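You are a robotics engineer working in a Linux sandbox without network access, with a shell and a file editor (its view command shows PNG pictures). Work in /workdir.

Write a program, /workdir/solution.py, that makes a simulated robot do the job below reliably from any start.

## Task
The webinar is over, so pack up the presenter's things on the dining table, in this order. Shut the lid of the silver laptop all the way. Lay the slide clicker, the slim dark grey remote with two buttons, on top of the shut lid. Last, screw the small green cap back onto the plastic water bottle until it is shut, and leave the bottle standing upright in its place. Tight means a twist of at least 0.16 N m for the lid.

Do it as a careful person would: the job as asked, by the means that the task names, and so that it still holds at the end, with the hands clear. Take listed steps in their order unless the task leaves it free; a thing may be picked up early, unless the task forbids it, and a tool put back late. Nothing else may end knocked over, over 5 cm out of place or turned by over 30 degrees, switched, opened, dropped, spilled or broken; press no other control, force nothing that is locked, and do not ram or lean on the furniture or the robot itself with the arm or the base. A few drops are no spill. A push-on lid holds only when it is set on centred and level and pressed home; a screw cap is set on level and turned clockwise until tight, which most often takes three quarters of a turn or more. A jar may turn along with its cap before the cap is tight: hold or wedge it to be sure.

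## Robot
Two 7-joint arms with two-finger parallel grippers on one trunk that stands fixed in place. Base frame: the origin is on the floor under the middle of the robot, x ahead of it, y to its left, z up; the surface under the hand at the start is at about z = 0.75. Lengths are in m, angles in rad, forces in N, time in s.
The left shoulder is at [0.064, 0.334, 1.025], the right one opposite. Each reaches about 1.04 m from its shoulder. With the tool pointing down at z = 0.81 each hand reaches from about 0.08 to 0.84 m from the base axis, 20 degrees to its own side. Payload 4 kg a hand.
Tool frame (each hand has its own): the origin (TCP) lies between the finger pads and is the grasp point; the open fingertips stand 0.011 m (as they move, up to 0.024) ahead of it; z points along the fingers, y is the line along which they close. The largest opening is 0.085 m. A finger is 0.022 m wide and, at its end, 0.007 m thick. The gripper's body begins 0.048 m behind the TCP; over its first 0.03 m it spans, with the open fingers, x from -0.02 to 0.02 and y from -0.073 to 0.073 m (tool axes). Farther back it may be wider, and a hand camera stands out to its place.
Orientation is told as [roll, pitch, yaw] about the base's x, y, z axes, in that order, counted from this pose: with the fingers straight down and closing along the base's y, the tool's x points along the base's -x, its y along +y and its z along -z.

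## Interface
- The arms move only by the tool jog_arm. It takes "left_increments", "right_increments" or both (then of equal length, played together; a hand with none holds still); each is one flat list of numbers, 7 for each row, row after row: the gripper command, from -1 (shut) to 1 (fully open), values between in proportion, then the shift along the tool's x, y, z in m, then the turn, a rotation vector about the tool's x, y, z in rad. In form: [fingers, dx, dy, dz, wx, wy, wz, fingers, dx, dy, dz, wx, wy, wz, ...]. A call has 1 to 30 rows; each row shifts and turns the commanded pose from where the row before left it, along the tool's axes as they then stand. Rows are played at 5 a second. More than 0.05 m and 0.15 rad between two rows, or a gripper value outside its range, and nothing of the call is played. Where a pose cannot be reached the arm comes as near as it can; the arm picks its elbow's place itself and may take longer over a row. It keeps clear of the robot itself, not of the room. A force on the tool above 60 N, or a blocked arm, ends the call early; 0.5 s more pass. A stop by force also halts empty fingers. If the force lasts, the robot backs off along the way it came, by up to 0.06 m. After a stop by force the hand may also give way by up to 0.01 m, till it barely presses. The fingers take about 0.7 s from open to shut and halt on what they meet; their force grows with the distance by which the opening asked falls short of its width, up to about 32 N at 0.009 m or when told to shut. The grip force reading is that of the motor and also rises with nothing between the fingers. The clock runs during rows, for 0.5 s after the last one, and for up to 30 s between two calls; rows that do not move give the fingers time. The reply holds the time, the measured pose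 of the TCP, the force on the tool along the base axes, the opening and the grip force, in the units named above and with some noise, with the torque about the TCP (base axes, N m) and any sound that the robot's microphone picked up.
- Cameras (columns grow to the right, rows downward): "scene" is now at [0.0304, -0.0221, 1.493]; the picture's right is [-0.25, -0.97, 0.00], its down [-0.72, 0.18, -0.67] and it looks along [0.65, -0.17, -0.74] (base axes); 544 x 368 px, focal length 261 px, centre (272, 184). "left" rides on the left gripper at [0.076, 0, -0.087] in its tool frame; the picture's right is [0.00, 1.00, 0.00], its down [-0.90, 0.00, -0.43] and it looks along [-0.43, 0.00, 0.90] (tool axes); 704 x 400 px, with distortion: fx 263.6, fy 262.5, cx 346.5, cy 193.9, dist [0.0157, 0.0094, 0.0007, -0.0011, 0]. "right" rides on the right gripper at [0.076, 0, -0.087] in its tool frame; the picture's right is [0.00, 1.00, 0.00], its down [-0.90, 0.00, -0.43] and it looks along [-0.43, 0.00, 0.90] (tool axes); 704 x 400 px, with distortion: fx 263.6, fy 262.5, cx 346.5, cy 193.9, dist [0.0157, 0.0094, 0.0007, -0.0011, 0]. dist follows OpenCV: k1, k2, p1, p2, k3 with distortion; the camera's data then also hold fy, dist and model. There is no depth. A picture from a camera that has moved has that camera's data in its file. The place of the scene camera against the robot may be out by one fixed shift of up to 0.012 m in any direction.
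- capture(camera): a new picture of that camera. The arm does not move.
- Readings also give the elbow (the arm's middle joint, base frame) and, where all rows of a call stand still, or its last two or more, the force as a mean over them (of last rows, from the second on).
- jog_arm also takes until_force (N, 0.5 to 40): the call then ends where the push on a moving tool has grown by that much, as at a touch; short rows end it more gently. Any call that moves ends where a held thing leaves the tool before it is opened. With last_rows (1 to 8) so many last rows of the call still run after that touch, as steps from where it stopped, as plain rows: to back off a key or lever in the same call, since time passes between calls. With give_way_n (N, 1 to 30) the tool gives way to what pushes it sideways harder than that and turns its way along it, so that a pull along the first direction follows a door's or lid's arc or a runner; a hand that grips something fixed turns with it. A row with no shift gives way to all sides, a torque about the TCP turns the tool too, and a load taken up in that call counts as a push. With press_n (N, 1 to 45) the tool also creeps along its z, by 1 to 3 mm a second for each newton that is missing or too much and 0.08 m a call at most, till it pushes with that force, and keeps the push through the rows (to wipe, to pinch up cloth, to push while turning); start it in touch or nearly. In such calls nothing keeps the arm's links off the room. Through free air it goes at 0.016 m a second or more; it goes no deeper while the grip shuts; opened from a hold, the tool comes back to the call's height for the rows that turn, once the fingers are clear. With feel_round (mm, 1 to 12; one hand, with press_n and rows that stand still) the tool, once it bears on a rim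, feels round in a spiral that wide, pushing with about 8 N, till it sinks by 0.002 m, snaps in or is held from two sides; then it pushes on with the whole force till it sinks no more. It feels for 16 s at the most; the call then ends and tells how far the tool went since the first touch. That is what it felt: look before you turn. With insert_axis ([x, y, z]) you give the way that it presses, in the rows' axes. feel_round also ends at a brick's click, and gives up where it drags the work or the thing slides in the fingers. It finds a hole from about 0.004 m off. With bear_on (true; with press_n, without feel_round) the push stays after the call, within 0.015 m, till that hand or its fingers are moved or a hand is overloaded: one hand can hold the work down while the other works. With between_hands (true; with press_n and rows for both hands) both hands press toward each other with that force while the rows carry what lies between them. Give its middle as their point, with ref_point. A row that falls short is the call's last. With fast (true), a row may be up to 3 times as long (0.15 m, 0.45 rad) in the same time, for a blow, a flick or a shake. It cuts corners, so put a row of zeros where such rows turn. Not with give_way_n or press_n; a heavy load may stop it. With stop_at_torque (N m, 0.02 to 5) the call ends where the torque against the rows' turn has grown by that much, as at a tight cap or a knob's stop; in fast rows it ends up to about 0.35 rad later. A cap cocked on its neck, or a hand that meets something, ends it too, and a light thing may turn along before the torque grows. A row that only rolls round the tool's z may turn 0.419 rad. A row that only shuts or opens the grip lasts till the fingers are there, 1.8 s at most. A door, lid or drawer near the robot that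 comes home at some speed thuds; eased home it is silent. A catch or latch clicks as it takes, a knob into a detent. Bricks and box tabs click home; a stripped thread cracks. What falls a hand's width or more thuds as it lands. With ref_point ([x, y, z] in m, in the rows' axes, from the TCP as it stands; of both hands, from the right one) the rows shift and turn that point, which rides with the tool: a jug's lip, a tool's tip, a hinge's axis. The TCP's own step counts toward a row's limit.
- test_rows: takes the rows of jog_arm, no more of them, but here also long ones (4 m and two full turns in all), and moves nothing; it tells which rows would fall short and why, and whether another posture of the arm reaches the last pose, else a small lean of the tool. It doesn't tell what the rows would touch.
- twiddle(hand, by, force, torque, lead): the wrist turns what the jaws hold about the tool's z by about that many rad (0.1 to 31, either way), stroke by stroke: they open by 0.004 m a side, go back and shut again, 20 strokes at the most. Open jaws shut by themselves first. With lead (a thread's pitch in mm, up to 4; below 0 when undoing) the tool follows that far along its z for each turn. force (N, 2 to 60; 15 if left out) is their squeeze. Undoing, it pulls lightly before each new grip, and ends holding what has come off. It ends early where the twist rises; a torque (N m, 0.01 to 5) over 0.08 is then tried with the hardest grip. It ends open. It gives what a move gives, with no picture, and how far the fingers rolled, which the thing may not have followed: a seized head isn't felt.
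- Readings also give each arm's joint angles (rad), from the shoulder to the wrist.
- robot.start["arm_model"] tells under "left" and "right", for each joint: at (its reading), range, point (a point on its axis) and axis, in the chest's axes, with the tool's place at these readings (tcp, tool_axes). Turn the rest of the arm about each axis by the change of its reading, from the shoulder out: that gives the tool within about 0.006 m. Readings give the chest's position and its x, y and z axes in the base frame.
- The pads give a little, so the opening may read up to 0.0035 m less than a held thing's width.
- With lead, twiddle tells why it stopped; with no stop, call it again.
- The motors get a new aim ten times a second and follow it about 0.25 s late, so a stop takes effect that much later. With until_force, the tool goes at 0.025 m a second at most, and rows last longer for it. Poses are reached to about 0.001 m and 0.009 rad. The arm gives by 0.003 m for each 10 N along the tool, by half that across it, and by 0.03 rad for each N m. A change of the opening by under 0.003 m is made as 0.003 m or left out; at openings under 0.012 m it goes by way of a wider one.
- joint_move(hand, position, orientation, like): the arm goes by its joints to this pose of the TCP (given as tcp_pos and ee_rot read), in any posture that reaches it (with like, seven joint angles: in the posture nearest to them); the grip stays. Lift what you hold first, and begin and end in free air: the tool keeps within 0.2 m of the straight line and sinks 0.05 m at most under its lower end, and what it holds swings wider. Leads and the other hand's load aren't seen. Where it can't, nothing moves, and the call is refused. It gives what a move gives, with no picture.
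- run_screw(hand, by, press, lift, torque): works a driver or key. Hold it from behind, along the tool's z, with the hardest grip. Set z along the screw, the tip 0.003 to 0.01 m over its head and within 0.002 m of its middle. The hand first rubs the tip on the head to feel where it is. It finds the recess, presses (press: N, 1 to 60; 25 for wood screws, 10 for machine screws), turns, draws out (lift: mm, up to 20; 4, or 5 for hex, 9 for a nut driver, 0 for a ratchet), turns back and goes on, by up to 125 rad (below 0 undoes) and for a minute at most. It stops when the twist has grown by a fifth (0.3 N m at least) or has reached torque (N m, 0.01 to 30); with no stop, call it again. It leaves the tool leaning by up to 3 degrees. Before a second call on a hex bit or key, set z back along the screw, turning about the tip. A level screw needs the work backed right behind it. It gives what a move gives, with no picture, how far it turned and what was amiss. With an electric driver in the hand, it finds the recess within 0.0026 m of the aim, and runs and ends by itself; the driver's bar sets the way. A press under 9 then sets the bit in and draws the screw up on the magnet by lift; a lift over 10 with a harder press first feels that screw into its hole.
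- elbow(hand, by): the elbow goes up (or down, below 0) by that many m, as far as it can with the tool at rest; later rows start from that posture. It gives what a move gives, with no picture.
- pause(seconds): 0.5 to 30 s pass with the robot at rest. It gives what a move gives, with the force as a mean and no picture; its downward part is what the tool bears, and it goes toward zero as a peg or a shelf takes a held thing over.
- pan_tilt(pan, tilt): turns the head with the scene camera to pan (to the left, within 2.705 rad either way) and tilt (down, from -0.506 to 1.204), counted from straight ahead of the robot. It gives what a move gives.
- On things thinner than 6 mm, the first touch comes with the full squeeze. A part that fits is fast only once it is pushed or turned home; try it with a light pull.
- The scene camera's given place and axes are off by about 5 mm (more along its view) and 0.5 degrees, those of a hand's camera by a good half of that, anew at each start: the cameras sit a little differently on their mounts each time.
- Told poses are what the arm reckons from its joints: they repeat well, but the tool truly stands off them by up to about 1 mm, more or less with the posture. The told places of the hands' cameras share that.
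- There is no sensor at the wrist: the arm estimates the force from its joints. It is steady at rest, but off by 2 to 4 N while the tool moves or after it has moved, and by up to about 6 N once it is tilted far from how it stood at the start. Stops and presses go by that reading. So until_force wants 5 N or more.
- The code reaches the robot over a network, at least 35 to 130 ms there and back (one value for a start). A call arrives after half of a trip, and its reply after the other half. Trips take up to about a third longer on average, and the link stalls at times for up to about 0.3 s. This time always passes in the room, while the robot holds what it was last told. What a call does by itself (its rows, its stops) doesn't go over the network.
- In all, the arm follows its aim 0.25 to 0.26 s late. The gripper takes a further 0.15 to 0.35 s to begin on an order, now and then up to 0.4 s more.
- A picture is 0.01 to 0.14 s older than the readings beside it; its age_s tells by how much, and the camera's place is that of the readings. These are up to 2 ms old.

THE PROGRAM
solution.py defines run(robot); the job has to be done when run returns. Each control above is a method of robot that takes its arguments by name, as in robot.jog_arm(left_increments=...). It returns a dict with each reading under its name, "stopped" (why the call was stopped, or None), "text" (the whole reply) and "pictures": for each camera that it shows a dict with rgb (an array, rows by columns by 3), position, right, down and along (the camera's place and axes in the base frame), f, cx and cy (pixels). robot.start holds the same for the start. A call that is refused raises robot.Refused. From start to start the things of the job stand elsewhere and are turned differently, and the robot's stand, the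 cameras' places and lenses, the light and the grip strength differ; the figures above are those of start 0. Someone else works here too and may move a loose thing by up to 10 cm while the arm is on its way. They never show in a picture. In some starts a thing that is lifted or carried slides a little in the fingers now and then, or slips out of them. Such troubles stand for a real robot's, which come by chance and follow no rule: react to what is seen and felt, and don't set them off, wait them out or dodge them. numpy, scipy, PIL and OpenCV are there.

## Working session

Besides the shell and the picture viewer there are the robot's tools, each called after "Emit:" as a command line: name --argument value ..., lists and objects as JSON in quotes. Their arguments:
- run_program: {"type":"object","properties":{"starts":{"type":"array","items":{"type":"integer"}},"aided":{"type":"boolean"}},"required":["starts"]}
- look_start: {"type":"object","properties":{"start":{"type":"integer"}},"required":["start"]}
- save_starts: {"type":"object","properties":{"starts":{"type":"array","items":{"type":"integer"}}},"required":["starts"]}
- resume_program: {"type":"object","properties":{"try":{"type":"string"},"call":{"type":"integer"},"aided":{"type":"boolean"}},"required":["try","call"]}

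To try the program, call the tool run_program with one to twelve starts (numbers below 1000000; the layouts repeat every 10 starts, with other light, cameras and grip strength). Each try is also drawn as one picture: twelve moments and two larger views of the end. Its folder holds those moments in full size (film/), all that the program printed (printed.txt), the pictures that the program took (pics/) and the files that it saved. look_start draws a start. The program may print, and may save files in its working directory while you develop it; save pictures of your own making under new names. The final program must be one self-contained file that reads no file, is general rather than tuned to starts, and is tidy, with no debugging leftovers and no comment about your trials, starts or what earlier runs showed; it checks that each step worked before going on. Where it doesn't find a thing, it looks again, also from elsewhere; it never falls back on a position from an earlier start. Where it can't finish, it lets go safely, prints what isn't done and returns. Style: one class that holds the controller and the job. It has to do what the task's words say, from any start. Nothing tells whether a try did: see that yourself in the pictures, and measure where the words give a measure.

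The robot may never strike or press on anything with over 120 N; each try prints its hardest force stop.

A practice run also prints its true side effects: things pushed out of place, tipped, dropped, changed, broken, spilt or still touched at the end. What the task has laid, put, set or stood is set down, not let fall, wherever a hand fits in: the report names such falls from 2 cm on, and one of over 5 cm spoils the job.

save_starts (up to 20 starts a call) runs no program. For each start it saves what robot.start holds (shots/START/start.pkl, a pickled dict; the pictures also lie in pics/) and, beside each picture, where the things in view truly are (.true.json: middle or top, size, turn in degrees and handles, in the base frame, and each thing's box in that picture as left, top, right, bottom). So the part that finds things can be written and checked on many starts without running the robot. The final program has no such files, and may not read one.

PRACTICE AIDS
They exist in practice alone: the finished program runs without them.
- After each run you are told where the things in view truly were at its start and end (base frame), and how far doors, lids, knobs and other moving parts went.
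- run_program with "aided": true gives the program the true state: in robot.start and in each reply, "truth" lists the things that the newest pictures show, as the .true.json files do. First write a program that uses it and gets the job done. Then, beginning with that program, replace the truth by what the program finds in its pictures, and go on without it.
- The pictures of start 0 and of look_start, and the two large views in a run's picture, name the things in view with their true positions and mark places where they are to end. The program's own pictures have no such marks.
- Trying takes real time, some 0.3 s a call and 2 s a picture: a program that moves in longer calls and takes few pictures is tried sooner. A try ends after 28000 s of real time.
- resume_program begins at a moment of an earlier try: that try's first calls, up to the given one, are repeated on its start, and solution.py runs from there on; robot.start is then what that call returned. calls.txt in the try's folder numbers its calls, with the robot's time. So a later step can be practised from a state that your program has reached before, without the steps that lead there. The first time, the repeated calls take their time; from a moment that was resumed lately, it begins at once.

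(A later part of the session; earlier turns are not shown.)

```bash
cd /workdir && wc -l src/* && cat src/c_job.py
```

```text
  140 src/a_head.py
  284 src/b_see.py
  801 src/c_job.py
 1225 total
# ---------------------------------------------------------------- the controller and the job

class Packer:
    """Drives the two arms through the job. A step that goes wrong raises RuntimeError and is tried again."""

    def __init__(self, robot):
        self.robot = robot
        self.now = robot.start
        self.asked_gap = {"left": MAX_GAP, "right": MAX_GAP}
        self.held = {"left": None, "right": None}
        self.table = TABLE
        self.near_side = WORK_AREA[0]
        self.where = {}
        self.lid_shut = False
        self.left_at = {}
        self.cap_on = False
        self.cap_turned = 0.0
        self.twist_zero = 0.0
        self.grip_height = 0.0
        self.load = np.zeros((1, 4))
        self.cap_in_grip = None

    # ------------------------------------------------------------ moving

    def tool(self, hand):
        """The tool's place, its axes and the opening."""
        axes = Rotation.from_euler("xyz", self.now[f"{hand}_ee_rot"]).as_matrix() @ POINTING_DOWN
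        return np.array(self.now[f"{hand}_tcp_pos"]), axes, self.now[f"{hand}_finger_gap"]

    def pose(self, hand):
        """The tool's pose, with the yaw counted the way the wrist is wound."""
        place, axes, _ = self.tool(hand)
        aside = np.hypot(*axes[:2, 2])
        lean = axes[:2, 2] / max(aside, 1e-9) * np.arctan2(aside, -axes[2, 2])
        rolled = tool_axes(0.0, lean).T @ axes
        wrist = self.now[f"{hand}_joint angles"][6] * (1 if hand == "right" else -1)
        wound = heading(hand, place) + np.pi + wrist
        return make_pose(place, wound + wrap(-np.arctan2(rolled[1, 0], rolled[0, 0]) - wound), lean)

    def play(self, hand, steps, **options):
        """Play steps (shift and turn in the tool's axes); tell whether they were stopped."""
        command = 2 * self.asked_gap[hand] / MAX_GAP - 1
        for first in range(0, len(steps), 30):
            rows = [float(value) for step in steps[first:first + 30] for value in (command, *step)]
            self.now = self.robot.jog_arm(**{f"{hand}_increments": rows}, **options)
            self.check_grips()
            if self.now["stopped"] or "out of reach" in self.now["text"]:
                return bool(self.now["stopped"])
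        return False

    def check_grips(self):
        for hand, name in self.held.items():
            if name and self.tool(hand)[2] < WIDTH[name] - 0.008:
                self.held[hand], self.left_at[name] = None, self.pose(hand)
                if name != "bottle":
                    del self.where[name]
                raise RuntimeError(f"the {name} slipped out of the fingers")

    def follow(self, hand, poses, step=0.04, turn=0.12, **options):
        """Go through the poses in straight lines. With a stop among the options, tell whether it came."""
        path = between([self.pose(hand), *poses], step, turn)
        axes = [tool_axes(pose[3], pose[4:]) for pose in path]
        steps = [(*(axes[k].T @ (path[k + 1] - path[k])[:3]), *Rotation.from_matrix(axes[k].T @ axes[k + 1]).as_rotvec())
                 for k in range(len(path) - 1)]
        stopped = self.play(hand, steps, **options)
        if stopped and options:
            return True
        miss = self.pose(hand) - path[-1]
        if np.linalg.norm(miss[:3]) > 0.012 or np.linalg.norm(miss[3:]) > 0.1:
            raise RuntimeError(f"the {hand} hand did not get there ({self.now['stopped'] or 'out of reach'})")
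        return False

    def to_height(self, hand, z, step=0.02):
        """Go straight up or down, but no higher than the arm reaches."""
        pose = self.pose(hand)
        start, pose[2] = pose[2], z
        while pose[2] > start and not in_reach(hand, pose):
            pose[2] -= 0.005
        self.follow(hand, [pose], step)

    def touch_down(self, hand, expected, force=6.0, step=0.0025):
        """Go straight down, at most a little past the expected height, till something is felt; give the height, or None."""
        count = max(1, int(np.ceil((self.tool(hand)[0][2] - expected + OVERTRAVEL) / step)))
        down = (*(self.tool(hand)[1].T @ (-step * UP)), 0, 0, 0)
        return self.tool(hand)[0][2] if self.play(hand, [down] * count, until_force=force) else None

    def fingers(self, hand, gap):
        self.asked_gap[hand] = gap
        self.play(hand, [np.zeros(6)])

    def grasp(self, hand, name):
        """Shut the fingers on a thing; the open bottle is squeezed no harder than it takes to hold it firmly."""
        for gap in WIDTH[name] - np.array([0.005, 0.008, 0.011]) if name == "bottle" else [0.0]:
            self.fingers(hand, gap)
            if self.now[f"{hand}_gripper_force"] > 10:
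                break
        if abs(self.tool(hand)[2] - WIDTH[name] + 0.001) > 0.0035 or self.now[f"{hand}_gripper_force"] < 5:
            self.release(hand, name)
            raise RuntimeError(f"the fingers did not close squarely on the {name}")
        self.held[hand] = name

    def release(self, hand, name):
        self.held[hand], self.left_at[name] = None, self.pose(hand)
        self.fingers(hand, min(WIDTH[name] + FINGER_PLAY, MAX_GAP))

    def height(self, name):
        if name == "cap":
            return 2 * CAP_RADIUS if len(self.where[name]) == 3 else CAP_HEIGHT
        return WIDTH[name] if len(self.where[name]) == 4 else CLICKER_HEIGHT

    def clearance(self, poses, balls, names):
        """For each pose, the least distance from balls that ride with the tool to the named things."""
        centres = np.array([pose[:3] + balls[:, :3] @ tool_axes(pose[3], pose[4:]).T for pose in poses])
        least = np.ones(len(poses))
        for name in set(names) & set(self.where):
            place = (*self.where[name], 0.0)
            if name == "bottle":
                blocks = [((0, 0), BOTTLE_RADIUS, 0.17), ((0, 0), 0.018, BOTTLE_HEIGHT + 0.005)]
            elif name == "laptop":
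                blocks = [(LAPTOP_HALF, 0.0, SHUT_HEIGHT)]
            else:
                top = self.surface(place) - self.table + self.height(name)
                blocks = [(CLICKER_HALF, 0.0, top) if name == "clicker" else ((0, 0), CAP_RADIUS, top)]
            offset = centres - at_height(place, self.table)
            for half, rounding, top in blocks:
                u, v = (np.maximum(abs(offset @ flat(place[2] + k * np.pi / 2)) - half[k], 0) for k in (0, 1))
                distance = np.hypot(np.maximum(np.hypot(u, v) - rounding, 0), np.maximum(offset[..., 2] - top, 0))
                least = np.minimum(least, (distance - balls[:, 3]).min(1))
        return least

    def travel(self, hand, goal):
        """Go to a pose by the shortest way that is in reach and gives the bottle a wide berth."""
        start = self.pose(hand)
        routes = [[goal]]
        for share in (0.0, 0.25, 0.5, 0.75, 1.0):
            for shift in ((-0.07, 0, 0), (-0.14, 0, 0), (0, 0.1, 0), (0, -0.1, 0), (-0.07, 0.07, 0), (0, 0, 0.08), (0, 0, 0.16)):
                routes.append([start + share * (goal - start) + make_pose(shift, 0.0), goal])
        top = max(start[2], goal[2], self.table + BOTTLE_HEIGHT + 0.06)
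        routes.append([raised(start, top - start[2]), raised(goal, top - goal[2]), goal])
        balls = hand_balls(max(self.tool(hand)[2], self.asked_gap[hand]))
        if self.held[hand]:
            balls = np.vstack([balls, self.load])

        def room(route):
            return self.clearance(between([start, *route], 0.02, 0.2), balls, ["bottle"])

        def cost(route):
            path = between([start, *route], 0.02, 0.2)
            length = sum(np.linalg.norm((b - a)[:3]) for a, b in zip(path, path[1:]))
            crowding = np.maximum(0.04 - room(route), 0)
            return length + 50 * crowding.max() + crowding.sum() + sum(not in_reach(hand, pose) for pose in path[1:])

        route = min(routes, key=cost) if np.linalg.norm(goal - start) > 0.02 else [goal]
        if room(route).min() < min(room(route)[0], 0.0) - 0.002:
            raise RuntimeError(f"the {hand} hand has no way round the bottle")
        self.follow(hand, route, step=0.025 if self.held[hand] else 0.04)

    def twisted(self, hand):
        """Whether the shoulder or the wrist has wound or flipped over, so that the hand cannot swivel as planned."""
        joints = self.now[f"{hand}_joint angles"]
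        return abs(joints[2]) > 1.0 + joints[1] / 2 or abs(joints[4]) > 1.5

    def untwist(self, hand, post):
        """Lift the hand well over the bottle and, if a way is found, swing the arm into its plain posture at a post."""
        self.to_height(hand, max(self.tool(hand)[0][2], post[2]), step=0.04)
        way, side = heading(hand, post), 1 if hand == "right" else -1
        like = [side * way, 0.2, 0.0, 1.3, 0.0, 1.7, side * (post[3] - np.pi)]
        if self.tool(hand)[0][2] > self.table + BOTTLE_HEIGHT + 0.12:
            with suppress(self.robot.Refused):
                self.now = self.robot.joint_move(hand=hand, position=post[:3], orientation=(0, 0, wrap(way + post[3])), like=like)

    def go_to(self, hand, post):
        if self.twisted(hand) and not self.held[hand]:
            self.untwist(hand, post)
        self.travel(hand, swivelled(hand, post[:3], post[3]))

    def stand_aside(self, hand):
        if not self.held[hand]:
            self.asked_gap[hand] = MAX_GAP
< truncated lines 222-556 >
...e is room.

        The fingers take it above the buttons or, better, deep at the other end once the buttons are seen.
        """
        place, above = self.where["clicker"], self.pose(hand)
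        foot, axis = at_height(place, self.surface(place)), flat(place[2])
        faces = [(np.cross(UP, axis), 0.7), (np.cross(axis, UP), 0.7)]
        spots = [(foot + shift * axis + 0.026 * UP, 0.0) for shift in (0.0, -0.025, 0.025)]
        for k, (face, _) in enumerate(faces):
            post = above + make_pose(0.1 * face, 0.0)
            if in_reach(hand, post) and self.clearance([post], hand_balls(MAX_GAP), ["bottle"])[0] > 0.02:
                self.travel(hand, post)
                along, buttons = match_buttons(self.look(hand), foot + CLICKER_HALF[1] * UP + CLICKER_HEIGHT / 2 * face, axis)
                faces[k] = face, buttons
                if buttons > 0.8:
                    spots += [(foot - shift * np.sign(along) * axis + 0.018 * UP, 0.08) for shift in (0.024, 0.036)]
        options = [(buttons + hold - effort, face, *way) for (face, buttons), (spot, hold) in product(faces, spots)
                   for effort, *way in self.plan_roll(face, spot)]
        if not options:
            raise RuntimeError("there is no room to lay the clicker over")
        _, face, hand, grip = max(options, key=lambda option: option[0])
        self.stand_aside(OTHER[hand])
        self.asked_gap[hand] = CLICKER_HEIGHT + FINGER_PLAY
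        self.travel(hand, raised(grip, 0.04))
        if not self.follow(hand, [grip], step=0.004, until_force=6.0):
            self.fingers(hand, 0.0)
            tcp, axes, _ = self.tool(hand)
            edge = (foot - CLICKER_HEIGHT / 2 * face - tcp) @ axes
            row = np.r_[0.0003 * UP @ axes, TOPPLING_ROLL / 7 * np.cross(face, UP) @ axes]
            self.play(hand, [row] * 7, ref_point=edge.tolist())
            self.fingers(hand, CLICKER_HEIGHT + FINGER_PLAY)
            self.play(hand, [(0, 0, -0.005, 0, 0, 0)] * 6)
        self.travel(hand, raised(grip, 0.08))
        if self.look_again(hand, "clicker") is not None and len(self.where["clicker"]) == 4:
            raise RuntimeError("the clicker still stands on its side")

    def lay_clicker(self):
        """Carry the clicker low and end first over the hinge, and lay it as near the lid's middle as the arm reaches."""
        self.fetch("left", "clicker")
        laptop = self.where["laptop"]
        place = at_height(laptop, self.table + 0.17)
        while not in_reach("left", make_pose(place, 0)) and self.over_laptop(place, 0.06):
            place -= 0.005 * flat(heading("left", laptop))
        swivel = np.clip(self.pose("left")[3] - heading("left", self.pose("left")), 2.15, 4.15)
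        yaw = heading("left", place) + swivel
        self.set_down("left", place, yaw + wrap(laptop[2] + np.pi / 2 - yaw, np.pi))
        self.rise("left")
        seen = self.look_again("left", "clicker") is not None
        if not seen or len(self.where["clicker"]) == 4 or not self.over_laptop(self.where["clicker"], 0.04):
            raise RuntimeError("the clicker does not lie on the lid")

    # ------------------------------------------------------------ the bottle

    def cap_centre(self):
        return self.tool("right")[0] - (self.grip_height - CAP_HEIGHT / 2) * UP

    def turn_cap(self):
        """Take the held cap to a free place and roll it on by quarter turns, setting it down after each, till it lies flat."""
        self.set_down("right", *self.free_place("right", QUARTER_TURN, (1.4, 1.7, 2.0, 4.3, 4.6, 4.9)))
        yaw = self.pose("right")[3]
        for _ in range(2):
            spot = at_height(self.where["cap"], self.table)
            before, after = (grip_pose(spot, yaw, tilt, WIDTH["cap"]) for tilt in QUARTER_TURN)
            self.follow("right", [raised(self.pose("right"), 0.008), raised(before, 0.01)])
            if not self.take("right", "cap"):
                raise RuntimeError("the fingers did not get round the cap")
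            self.follow("right", [raised(before, 0.018), raised(after, 0.018)])
            self.grip_height = after[2] - self.table + 0.003
            self.put("right", spot)
            if self.look_again("right", "cap") is None or len(self.where["cap"]) == 2:
                break
        self.rise("right")

    def take_cap(self):
        """Pick the cap up, open side down and centred on the wrist's axis by gripping it from two sides in turn."""
        for _ in range(4):
            self.fetch("right", "cap")
            if len(self.where["cap"]) == 3:
                self.turn_cap()
                continue
            self.release("right", "cap")
            self.follow("right", [self.pose("right") - make_pose((0, 0, 0), np.pi / 2)], turn=0.14)
            self.grasp("right", "cap")
            self.load[0, :2] = 0.0
            view, centre = self.look("right"), self.cap_centre()
            place, score = match_cap(view, centre[2] - CAP_HEIGHT / 2, around(centre, 0.012))
            if score < 0.5 or len(place) == 3:
                raise RuntimeError("the cap is not to be seen level in the fingers")
            if cap_hollowness(view, at_height(place, centre[2] + CAP_HEIGHT / 2)) < 0.33:
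                self.cap_in_grip = cap_edges(view, centre)
                self.to_height("right", self.tool("right")[0][2] + 0.04, step=0.012)
                return
            self.turn_cap()
        raise RuntimeError("the cap will not lie with its open side down")

    def see_neck(self, reach):
        """The neck's place as the right camera sees it from over the bottle, or None."""
        view = self.look("right")
        if abs(cap_edges(view, self.cap_centre()) - self.cap_in_grip).min() > 2:
            raise RuntimeError("the cap has slid in the fingers")
        return self.spot("neck", [view], around(self.where["bottle"], reach))

    def hover_pose(self, swivel):
        """Over the neck, but a little back, so that the cap does not hide it from the camera."""
        z = self.table + BOTTLE_HEIGHT + self.grip_height + 0.028
        pose = swivelled("right", at_height(self.where["bottle"], z), swivel)
        return pose + make_pose(0.01 * flat(pose[3]), 0)

    def hover_over_neck(self):
        """Bring the cap over the neck and give the camera's error there, from two opposite views."""
        for _ in range(3):
            necks = []
            for swivel in (5.7 - np.pi, 5.7):
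                hover = self.hover_pose(swivel)
                if not in_reach("right", hover):
                    raise RuntimeError("the bottle's neck is out of reach")
                self.travel("right", hover)
                neck = self.see_neck(0.025)
                if neck is None:
                    break
                necks.append(neck)
            if len(necks) == 2 and apart(*necks) < 0.016:
                self.where["bottle"] = (necks[0] + necks[1]) / 2
                return (necks[1] - necks[0]) / 2
            self.where["bottle"] = self.search("bottle", ("right", "left"))
        raise RuntimeError("the bottle's neck is not to be seen")

    def hold_bottle(self, camera_error):
        """Take the bottle from the side with the left hand while the right camera keeps an eye on it."""
        bottle = at_height(self.where["bottle"], self.table + 0.09)
        for turn in (0.0, -0.3, 0.3, -0.6, 0.6):
            way = heading("left", bottle) + turn
            grip = make_pose(bottle, way + np.pi, flat(way)[:2] * (np.pi / 2 - 0.2))
            back = make_pose(-tool_axes(grip[3], grip[4:])[:, 2], 0)
            if in_reach("left", grip) and in_reach("left", grip + 0.15 * back):
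                break
        else:
            return
        self.asked_gap["left"] = MAX_GAP
        self.follow("left", [raised(grip + 0.15 * back, 0.07), grip + 0.15 * back])
        for distance in (0.065, 0.0):
            self.follow("left", [grip + distance * back], step=0.015)
            neck = self.see_neck(0.012)
            if neck is None or apart(neck - camera_error, bottle) > 0.004:
                raise RuntimeError("the bottle has moved")
        self.grasp("left", "bottle")

    def seat_cap(self, camera_error):
        """Set the cap level over the neck, down to where the thread begins."""
        on_rim = self.table + BOTTLE_HEIGHT + self.grip_height
        neck = self.see_neck(0.012)
        if neck is None:
            raise RuntimeError("the bottle's neck is not to be seen")
        self.where["bottle"] = neck - camera_error
        ready = make_pose(at_height(self.where["bottle"], on_rim + 0.005), self.pose("right")[3])
        for _ in range(3):
            self.follow("right", [ready], step=0.01)
            if apart(self.pose("right"), ready) < 0.0005:
                break
        if self.touch_down("right", on_rim - 0.004, step=0.0015) is None:
            raise RuntimeError("the cap did not meet the neck")
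        for search in ({}, {"feel_round": 5.0}):
            if self.tool("right")[0][2] > on_rim - 0.004:
                self.play("right", [np.zeros(6)] * 8, press_n=8.0, **search)
        if self.tool("right")[0][2] > on_rim - 0.004:
            raise RuntimeError("the cap did not go over the neck")
        if self.tool("right")[0][2] < on_rim - 0.0105:
            raise RuntimeError("the cap has slid in the fingers")

    def twist(self):
        """The twist on the cap, read at rest."""
        self.now = self.robot.pause(seconds=0.5)
        return self.now["right_wrist_torque"][2]

    def run_cap_down(self):
        """Turn the seated cap clockwise for as long as it runs free; the thread has to draw it down."""
        seated, twists = self.pose("right"), [self.twist()]
        for _ in range(10):
            count = min(7, int((FREE_RUN - seated[3] + self.pose("right")[3]) / 0.15))
            self.play("right", [(0, 0, 0, 0, 0, 0.15)] * count, press_n=6.0, stop_at_torque=0.4)
            twist = self.twist()
            if count < 1 or twist - np.median(twists) > HIGH_TWIST:
                break
            twists.append(twist)
        sunk, turned = (seated - self.pose("right"))[2:4]
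        if sunk < 0.0015 or turned < 2.5:
            self.play("right", [(0, 0, 0, 0, 0, -0.1)] * int(turned / 0.1 + 2), press_n=3.0)
            raise RuntimeError("the cap did not run down the thread")
        self.cap_on, self.cap_turned, self.twist_zero = True, turned, np.median(twists)

    def screw_cap_on(self):
        self.take_cap()
        camera_error = self.hover_over_neck()
        self.hold_bottle(camera_error)
        self.seat_cap(camera_error)
        self.run_cap_down()

    def tighten_cap(self):
        """Turn the cap on in small steps till it is tight. Where the wrist runs out, grip anew and hold the bottle harder."""
        twists = []
        while self.cap_turned < 2 * FULL_RUN:
            pose = self.pose("right")
            if pose[3] - heading("right", pose) < 0.35:
                self.release("right", "cap")
                self.follow("right", [pose + make_pose((0, 0, 0), np.pi)], turn=0.14)
                self.grasp("right", "cap")
                if self.held["left"]:
                    self.fingers("left", self.asked_gap["left"] - 0.003)
            self.play("right", [(0, 0, 0, 0, 0, 0.05)])
            self.cap_turned += 0.05
            twists.append(self.twist() - self.twist_zero)
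            if twists[-1] > HIGH_TWIST or self.cap_turned > FULL_RUN and np.mean(twists[-8:]) > LASTING_TWIST:
                print(f"The cap is tight after {self.cap_turned / (2 * np.pi):.2f} turns, at {max(twists):.2f} N m.")
                return
        raise RuntimeError("the cap does not get tight")

    def leave_bottle(self):
        """Open the left hand, draw it straight back if it is by the bottle, and take it away."""
        pose = self.pose("left")
        if tilt_of(pose) < -1.0:
            self.release("left", "bottle")
            distance = max(0.15 - apart(pose, self.where["bottle"]), 0.0)
            pose = pose - make_pose(distance * self.tool("left")[1][:, 2], 0)
            self.follow("left", [pose], step=0.015)
            self.follow("left", [raised(pose, 0.07), swivelled("left", ASIDE["left"][:3], np.pi)])
        self.stand_aside("left")

    def stand_bottle(self):
        """Take both hands off the closed bottle and see that it stands in its place."""
        self.release("right", "cap")
        self.to_height("right", self.table + BOTTLE_HEIGHT + 0.08)
        self.leave_bottle()
        bottle = self.where["bottle"]
        cap, score = match_cap(self.look("right"), self.table + BOTTLE_HEIGHT - 0.0095, around(bottle, 0.05))
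        if score < 0.6 or apart(cap, bottle) > 0.02:
            raise RuntimeError("the capped bottle is not to be seen standing in its place")

    # ------------------------------------------------------------ the whole job

    def let_go(self):
        """Lift the hands off the bottle, and set down on the bare table what they hold."""
        pose = self.pose("right")
        if "bottle" in self.where and apart(pose, self.where["bottle"]) < 0.03:
            if self.cap_on:
                self.release("right", "cap")
            self.to_height("right", self.table + BOTTLE_HEIGHT + 0.06, step=0.008)
        if tilt_of(self.pose("left")) < -1.0:
            self.leave_bottle()
        for hand, name in self.held.items():
            if name:
                self.set_down(hand, *self.free_place(hand))
            if self.tool(hand)[0][2] < self.table + 0.12:
                self.rise(hand)

    def attempt(self, step, tries):
        for _ in range(tries):
            try:
                step()
                return True
            except (RuntimeError, self.robot.Refused) as trouble:
                print(f"Trouble: {trouble}.")
            for _ in range(2):
                try:
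                    self.let_go()
                    break
                except (RuntimeError, self.robot.Refused) as trouble:
                    print(f"Trouble in letting go: {trouble}.")
        return False

    def run(self):
        steps = [("finding the things", self.survey, 2),
                 ("shutting the laptop", self.shut_laptop, 3),
                 ("laying the clicker on the lid", self.lay_clicker, 12),
                 ("screwing the cap onto the bottle", self.screw_cap_on, 12),
                 ("tightening the cap", self.tighten_cap, 1),
                 ("leaving the bottle standing in its place", self.stand_bottle, 2)]
        for index, (_, step, tries) in enumerate(steps):
            if not self.attempt(step, tries):
                print("Not done: " + "; ".join(what for what, _, _ in steps[index:]) + ".")
                break
        else:
            print("The laptop is shut, the clicker lies on it and the bottle is closed.")
        for hand in SHOULDER:
            self.attempt(lambda: self.stand_aside(hand), 2)


def run(robot):
    Packer(robot).run()
```

```bash
cd /workdir && sed -n 215,400p src/c_job.py
```

```text
        found = self.on_surfaces(lambda z, on_lid: [match_clicker(view, z, area, layer) for layer in layers[on_lid]])
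        if "clicker" in self.left_at and all(score < 0.9 for _, score in found):
            nearby = around(self.left_at["clicker"], 0.11)
            found += self.on_surfaces(lambda z, on_lid: [match_fallen_clicker(view, z, nearby, layer, on_side)
                                                         for layer in layers[on_lid] for on_side in (False, True)])
        return found

    def spot(self, name, views, area=WORK_AREA):
        """Where the views, newest last, show a thing within area, or None."""
        view = views[-1]
        if name == "bottle":
            found = [match_bottle(views, self.table, area)]
        elif name == "neck":
            found = [match_ring(view, self.table, area)]
        elif name == "open laptop":
            found = [match_laptop(view, self.table + DECK_HEIGHT, area, shut=False)]
        elif name == "shut laptop":
            found = [match_laptop(view, self.table + SHUT_HEIGHT, area, shut=True)]
        elif name == "cap":
            found = self.on_surfaces(lambda z, _: [match_cap(view, z, area)])
        else:
            found = self.clicker_fits(view, area)
        place, score = max(found, key=lambda fit: fit[1], default=(None, 0.0))
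        return place if score > LEAST_LIKENESS[name] else None

    def search(self, name, hands, views=()):
        """Find a thing in the views at hand, or else by looking from one place after another."""
        views = list(views)
        for count in range(len(views), 0, -1):
            place = self.spot(name, views[:count])
            if place is not None:
                return place
        for hand in hands:
            self.stand_aside(OTHER[hand])
            for post in LOOKOUTS[hand]:
                self.go_to(hand, post)
                views.append(self.look(hand))
                place = self.spot(name, views)
                if place is not None:
                    return place
        for hand in SHOULDER:
            self.stand_aside(hand)
        for pan in (0.0, -0.5, 0.5):
            self.now = self.robot.pan_tilt(pan=pan, tilt=0.85)
            views.append(self.look("scene"))
            place = self.spot(name, views)
            if place is not None:
                return place
        raise RuntimeError(f"the {name} is not to be seen")

    def survey(self):
        views = {camera: [self.prepared(camera, picture)] for camera, picture in self.robot.start["pictures"].items()}
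        for hand in ("right", "left"):
            self.to_height(hand, max(self.tool(hand)[0][2], self.table + 0.4))
            self.go_to(hand, LOOKOUTS[hand][0])
            views[hand].append(self.look(hand))
        self.where["bottle"] = self.search("bottle", ("right", "left"), views["scene"] + views["left"] + views["right"])
        self.where["laptop"] = self.search("open laptop", ("left", "right"), views["left"])
        for name in ("clicker", "cap"):
            self.where[name] = self.search(name, ("right", "left"), views["left"] + views["right"])
        self.near_side = min(place[0] for place in self.where.values()) + 0.02

    # ------------------------------------------------------------ the laptop

    def lid_path(self, laptop, along):
        """Poses for the shut fingers from behind the lid, opened its widest, round to nearly shut."""
        front = flat(laptop[2] - np.pi / 2)
        hinge = at_height(laptop, self.table + HINGE_HEIGHT) - HINGE_BACK * front + along * flat(laptop[2])
        finger = tips_ahead(0.0) * UP - FINGER_WIDTH / 2 * front
        arc = [hinge + finger + (LID_LENGTH - 0.035) * (np.cos(a) * front + np.sin(a) * UP)
               + LID_THICKNESS * (np.cos(a) * UP - np.sin(a) * front) for a in np.radians([*range(90, 5, -5), 6, 4])]
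        behind = arc[0] + (LID_LENGTH * np.cos(LID_WIDEST) - 0.02) * front
        swivels = [(laptop[2] + turn - heading("left", arc[8])) % (2 * np.pi) for turn in (-np.pi / 2, np.pi / 2)]
        yaw = heading("left", arc[8]) + next(s for s in swivels if 0.8 < s < 5.5)
        return [make_pose(place, yaw) for place in (behind + 0.08 * UP, behind, *arc)]

    def shut_laptop(self):
        laptop = self.where["laptop"]
        near_end = np.sign((SHOULDER["left"] - at_height(laptop, 0)) @ flat(laptop[2]))
        paths = [self.lid_path(laptop, near_end * along) for along in (0.08, 0.1, 0.12, 0.14, 0.05, 0.0)]
        paths = [path for path in paths if all(in_reach("left", pose) for pose in path)]
        if not paths:
            raise RuntimeError("the laptop's lid is out of reach")
        above, behind, *arc = max(paths, key=lambda path: min(0.04, *self.clearance(path[:6], hand_balls(0.0), ["bottle"])))
        self.asked_gap["left"] = 0.0
        self.follow("left", [raised(above, 0.04 * in_reach("left", raised(above, 0.04))), above])
        if self.follow("left", [behind], step=0.005, until_force=8.0):
            self.to_height("left", above[2])
            self.where["laptop"] = self.search("open laptop", ("left", "right"))
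            raise RuntimeError("the fingers met something behind the lid")
        self.follow("left", arc, step=0.02)
        shut_at = self.table + SHUT_HEIGHT + tips_ahead(0.0)
        touched = self.touch_down("left", shut_at, force=8.0, step=0.002)
        if touched is not None and touched > shut_at + 0.0015:
            touched = self.touch_down("left", shut_at, force=14.0, step=0.002)
        self.to_height("left", shut_at + 0.06)
        self.asked_gap["left"] = MAX_GAP
        over = at_height(laptop, self.table + 0.33) - 0.17 * flat(heading("left", laptop))
        self.follow("left", [swivelled("left", over, 0.7)])
        seen = self.spot("shut laptop", [self.look("left")], around(laptop, 0.12))
        if touched is None or abs(touched - shut_at) > 0.004 or seen is None:
            self.where["laptop"] = laptop if seen is not None else self.search("open laptop", ("left", "right"))
            raise RuntimeError("the lid is not shut")
        self.where["laptop"] = np.array([*seen[:2], laptop[2] + wrap(seen[2] - laptop[2], np.pi)])
        self.lid_shut = True

    # ------------------------------------------------------------ picking up and setting down

    def plan_grasp(self, hand, name, upright, least_room):
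        """The pose on the surface under a thing from which the fingers take it with the most room, or None.

        An upright grasp is one to work on with; at the cap it needs room to swivel as well.
        """
        place, now = self.where[name], self.pose(hand)
        balls = hand_balls(WIDTH[name] + FINGER_PLAY)
        if len(place) > 2:
            swivels, sweep = [(place[2] + turn - heading(hand, place)) % (2 * np.pi) for turn in (0, np.pi)], (0.0,)
        else:
            swivels, sweep = np.arange(2.2 if upright else 0.7, 5.8, 0.25), (0.0, 0.8, 1.6) if upright else (0.0,)
        shifts = (0.0, -0.012, 0.012, -0.024, 0.024, -0.036, 0.036) if name == "clicker" else (0.0,)
        options = []
        for swivel, tilt, shift in product(swivels, GRASP_TILTS[:1] if upright else GRASP_TILTS, shifts):
            yaw = heading(hand, place) + swivel
            spot = at_height(place, self.table) + shift * flat(yaw)
            on_lid = self.over_laptop(spot, 0.005)
            pose = grip_pose(spot + on_lid * SHUT_HEIGHT * UP, yaw, tilt, WIDTH[name])
            if 0.5 + abs(tilt) / 2 < swivel < 5.8 - abs(tilt) / 2 and in_reach(hand, pose) and in_reach(hand, raised(pose, 0.1)):
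                others = {"bottle", "cap", "clicker", "laptop"} - {name, "laptop" if on_lid else name}
                room = self.clearance([pose - make_pose((0, 0, 0), turn) for turn in sweep], balls, others).min()
                effort = 0.1 * abs(shift) + 0.004 * abs(tilt) + 0.001 * np.linalg.norm((pose - now)[3:])
                if room > least_room:
                    options.append((min(room, 0.02) + 0.01 * on_lid - effort, pose))
        return max(options, key=lambda option: option[0], default=(0.0, None))[1]

    def look_again(self, hand, name):
        """Note where a thing is now and tell how far that is from where it was; None if it is not seen."""
        old = self.where[name]
        new = self.spot(name, [self.look(hand)], around(old, 0.13))
        if new is None:
            return None
        self.where[name] = new
        if len(new) != len(old):
            return max(apart(old, new), 0.01)
        return apart(old, new) + (0.05 * abs(wrap(new[2] - old[2], np.pi)) if len(new) > 2 else 0.0)

    def pick(self, hand, name, upright):
        """Take a thing from above, after a far and a close look. Tell whether there was reach and room for it.

        Where the close look fails, a second far look that shows the thing at rest stands in for it.
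        """
        looks, unseen_close, least_room = 0, False, 0.01 if upright else 0.002
        for _ in range(14):
            if name not in self.where:
                self.where[name] = self.search(name, (hand, OTHER[hand]), [self.look(hand)])
            grasp = self.plan_grasp(hand, name, upright, least_room)
            if grasp is None:
                return False
            self.stand_aside(OTHER[hand])
            if not looks and self.twisted(hand):
                self.stand_aside(hand)
            if looks and len(self.where[name]) == 4:
                self.right_clicker(hand)
                looks = 0
                continue
            self.asked_gap[hand] = WIDTH[name] + FINGER_PLAY
            self.travel(hand, raised(grasp, self.height(name) + 0.012 if looks else 0.1))
            if looks == 2:
                if self.take(hand, name):
                    return True
                least_room += 0.005
            moved = self.look_again(hand, name) if looks < 2 else None
            if moved is not None and moved < (0.008 if looks or unseen_close else 0.025):
                looks += 1 + unseen_close
                continue
            if moved is None and not looks:
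                del self.where[name]
            self.to_height(hand, grasp[2] + 0.1)
            looks, unseen_close = 0, moved is None and looks == 1
        raise RuntimeError(f"the fingers found no way round the {name}")

    def take(self, hand, name):
        """Lower the open fingers astride a thing and close them on it. Tell whether they got down to the surface."""
        place, tilt, expected = self.where[name], tilt_of(self.pose(hand)), self.surface(self.pose(hand))
        depth = tip_depth(self.asked_gap[hand], tilt)
        touched = self.touch_down(hand, expected + depth)
        if touched is None or touched - depth > expected + 0.006:
```

```bash
cd /workdir && sed -n 400,560p src/c_job.py
```

```text
        if touched is None or touched - depth > expected + 0.006:
            return False
        surface = touched - depth
        self.to_height(hand, surface + tip_depth(WIDTH[name], tilt) + 0.003)
        self.grasp(hand, name)
        tcp, axes, _ = self.tool(hand)
        self.grip_height = tcp[2] - surface
        centre = at_height(place, surface + self.height(name) / 2) - tcp
        lengthwise = (0.0, -0.037, 0.037) if name == "clicker" else (0.0,)
        self.load = np.array([(*(centre + u * flat(self.pose(hand)[3])) @ axes * (1, 0, 1), 0.018) for u in lengthwise])
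        return True

    def put(self, hand, place):
        """Lower what is held till it rests on the surface at a place, and let go of it."""
        name = self.held[hand]
        rest = self.surface(place) + self.grip_height
        touched = self.touch_down(hand, rest)
        if touched is not None and touched > rest + 0.004:
            touched = self.touch_down(hand, rest, force=12.0)
        if touched is None:
            raise RuntimeError(f"the {name} met nothing to lie on")
        self.release(hand, name)
        tcp, axes, _ = self.tool(hand)
        self.where[name] = np.array([*(tcp + axes @ self.load[0, :3])[:2], self.pose(hand)[3]])[:len(self.where[name])]

    def set_down(self, hand, place, yaw):
        """Carry what is held low over the table to a place, at the tilt it was taken with, and put it there."""
        low = max(self.table + 0.046, self.surface(place) + 0.023, self.surface(self.pose(hand)) + 0.033) + self.grip_height
        if self.tool(hand)[0][2] < low:
            self.to_height(hand, low, step=0.012)
        self.travel(hand, make_pose(at_height(place, low), yaw, tilt_of(self.pose(hand)) * flat(yaw)[:2]))
        self.put(hand, place)

    def free_place(self, hand, tilts=(), swivels=(1.6, 2.0, 2.4, 3.1, 3.9, 4.3, 4.7)):
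        """The nearest place on the bare table with reach and room for both hands, and a yaw that suits these tilts."""
        now = self.pose(hand)
        others = {"bottle", "cap", "clicker", "laptop"} - {self.held[hand]}
        balls = hand_balls(MAX_GAP)
        options = []
        for x, y in product(self.near_side + np.arange(0, 0.16, 0.03), np.arange(-0.34, -0.03, 0.03)):
            spot = np.array([x, y, self.table])
            if self.over_laptop(spot, -0.09) or not all(in_reach(h, make_pose(spot + 0.14 * UP, 0)) for h in SHOULDER):
                continue
            all_round = self.clearance([grip_pose(spot, yaw, 0.0, MAX_GAP) for yaw in np.arange(0, 6.2, 0.8)], balls, others)
            for yaw in heading(hand, spot) + np.array(swivels):
                poses = [grip_pose(spot, yaw, tilt, MAX_GAP) for tilt in (tilt_of(now), *tilts)]
                if all(in_reach(hand, pose) and in_reach(hand, raised(pose, 0.05)) for pose in poses):
                    room = min(0.04, *all_round, *self.clearance(poses, balls, others))
                    options.append((room - 0.02 * apart(spot, now) - 0.001 * abs(yaw - now[3]), spot, yaw))
        merit, spot, yaw = max(options, key=lambda option: option[0], default=(-1.0, None, None))
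        if merit < 0.0:
            raise RuntimeError("there is no free place on the table")
        return spot, yaw

    def rise(self, hand):
        self.to_height(hand, self.tool(hand)[0][2] + 0.1)

    def fetch(self, hand, name):
        """Get a thing into this hand, upright. Where reach or room is short, either hand first moves it to a free place."""
        for _ in range(3):
            if self.pick(hand, name, upright=True):
                return
            mover = next((h for h in (hand, OTHER[hand]) if self.pick(h, name, upright=False)), None)
            if mover is not None:
                self.set_down(mover, *self.free_place(mover))
                self.rise(mover)
                continue
            if name == "clicker":
                self.drag_clicker()
            del self.where[name]
        raise RuntimeError(f"neither hand can get at the {name}")

    # ------------------------------------------------------------ the clicker

    def drag_clicker(self):
        """Draw the clicker away from the laptop's edge, with the shut fingertips on the end that has no buttons."""
        place = self.where["clicker"]
        tail = at_height(place, self.table + CLICKER_HEIGHT + tips_ahead(0.0)) - 0.035 * flat(place[2])
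        across = flat(place[2] + np.pi / 2)
        away = make_pose(0.04 * across * np.sign(across[:2] @ (place - self.where["laptop"])[:2]), 0.0)
        gap = WIDTH["clicker"] + FINGER_PLAY
        for hand, turn in product(SHOULDER, (0, np.pi)):
            swivel = (place[2] + turn - heading(hand, tail)) % (2 * np.pi)
            start = swivelled(hand, tail, swivel)
            room = self.clearance([start, start + away], hand_balls(gap), ["bottle"]).min()
            if room < 0.005 or not 0.6 < swivel < 5.7 or not in_reach(hand, raised(start, 0.08)):
                continue
            self.stand_aside(OTHER[hand])
            self.asked_gap[hand] = gap
            self.travel(hand, raised(start, 0.08))
            moved = self.look_again(hand, "clicker")
            if moved is not None and moved < 0.008:
                self.fingers(hand, 0.0)
                self.follow(hand, [raised(start, 0.02)], step=0.02)
                if self.touch_down(hand, start[2]) is not None:
                    self.follow(hand, [self.pose(hand) + away], step=0.004, press_n=6.0)
                self.rise(hand)
                self.fingers(hand, gap)
            return

    def plan_roll(self, face, spot):
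        """Ways (effort, hand and pose) to grip the standing clicker at a spot and roll it so that this face comes up."""
        balls = hand_balls(CLICKER_HEIGHT + FINGER_PLAY)
        for hand, turn, tilt in product(SHOULDER, (0, np.pi), GRASP_TILTS):
            swivel = (self.where["clicker"][2] + turn - heading(hand, spot)) % (2 * np.pi)
            grip = grip_pose(spot, heading(hand, spot) + swivel, tilt, CLICKER_HEIGHT)
            rolled = grip + make_pose(-0.035 * face, 0.0, TOPPLING_ROLL * face[:2])
            path = between([raised(grip, 0.08), grip, rolled, raised(rolled, 0.03)], 0.04, 0.2)
            if 0.8 < swivel < 5.5 and all(in_reach(hand, pose) for pose in path):
                room = self.clearance(path, balls, ["bottle"]).min()
                if room > 0.003:
                    yield 0.1 * abs(tilt) - 3 * min(room, 0.02), hand, grip

    def right_clicker(self, hand):
        """Look at the faces of a clicker that stands on a long side, and roll it over, with the buttons up if there is room.

        The fingers take it above the buttons or, better, deep at the other end once the buttons are seen.
        """
        place, above = self.where["clicker"], self.pose(hand)
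        foot, axis = at_height(place, self.surface(place)), flat(place[2])
        faces = [(np.cross(UP, axis), 0.7), (np.cross(axis, UP), 0.7)]
        spots = [(foot + shift * axis + 0.026 * UP, 0.0) for shift in (0.0, -0.025, 0.025)]
        for k, (face, _) in enumerate(faces):
            post = above + make_pose(0.1 * face, 0.0)
            if in_reach(hand, post) and self.clearance([post], hand_balls(MAX_GAP), ["bottle"])[0] > 0.02:
                self.travel(hand, post)
                along, buttons = match_buttons(self.look(hand), foot + CLICKER_HALF[1] * UP + CLICKER_HEIGHT / 2 * face, axis)
                faces[k] = face, buttons
                if buttons > 0.8:
                    spots += [(foot - shift * np.sign(along) * axis + 0.018 * UP, 0.08) for shift in (0.024, 0.036)]
        options = [(buttons + hold - effort, face, *way) for (face, buttons), (spot, hold) in product(faces, spots)
                   for effort, *way in self.plan_roll(face, spot)]
        if not options:
            raise RuntimeError("there is no room to lay the clicker over")
        _, face, hand, grip = max(options, key=lambda option: option[0])
        self.stand_aside(OTHER[hand])
        self.asked_gap[hand] = CLICKER_HEIGHT + FINGER_PLAY
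        self.travel(hand, raised(grip, 0.04))
        if not self.follow(hand, [grip], step=0.004, until_force=6.0):
            self.fingers(hand, 0.0)
            tcp, axes, _ = self.tool(hand)
            edge = (foot - CLICKER_HEIGHT / 2 * face - tcp) @ axes
            row = np.r_[0.0003 * UP @ axes, TOPPLING_ROLL / 7 * np.cross(face, UP) @ axes]
            self.play(hand, [row] * 7, ref_point=edge.tolist())
            self.fingers(hand, CLICKER_HEIGHT + FINGER_PLAY)
            self.play(hand, [(0, 0, -0.005, 0, 0, 0)] * 6)
        self.travel(hand, raised(grip, 0.08))
        if self.look_again(hand, "clicker") is not None and len(self.where["clicker"]) == 4:
            raise RuntimeError("the clicker still stands on its side")

    def lay_clicker(self):
        """Carry the clicker low and end first over the hinge, and lay it as near the lid's middle as the arm reaches."""
        self.fetch("left", "clicker")
        laptop = self.where["laptop"]
        place = at_height(laptop, self.table + 0.17)
        while not in_reach("left", make_pose(place, 0)) and self.over_laptop(place, 0.06):
            place -= 0.005 * flat(heading("left", laptop))
        swivel = np.clip(self.pose("left")[3] - heading("left", self.pose("left")), 2.15, 4.15)
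        yaw = heading("left", place) + swivel
        self.set_down("left", place, yaw + wrap(laptop[2] + np.pi / 2 - yaw, np.pi))
        self.rise("left")
```

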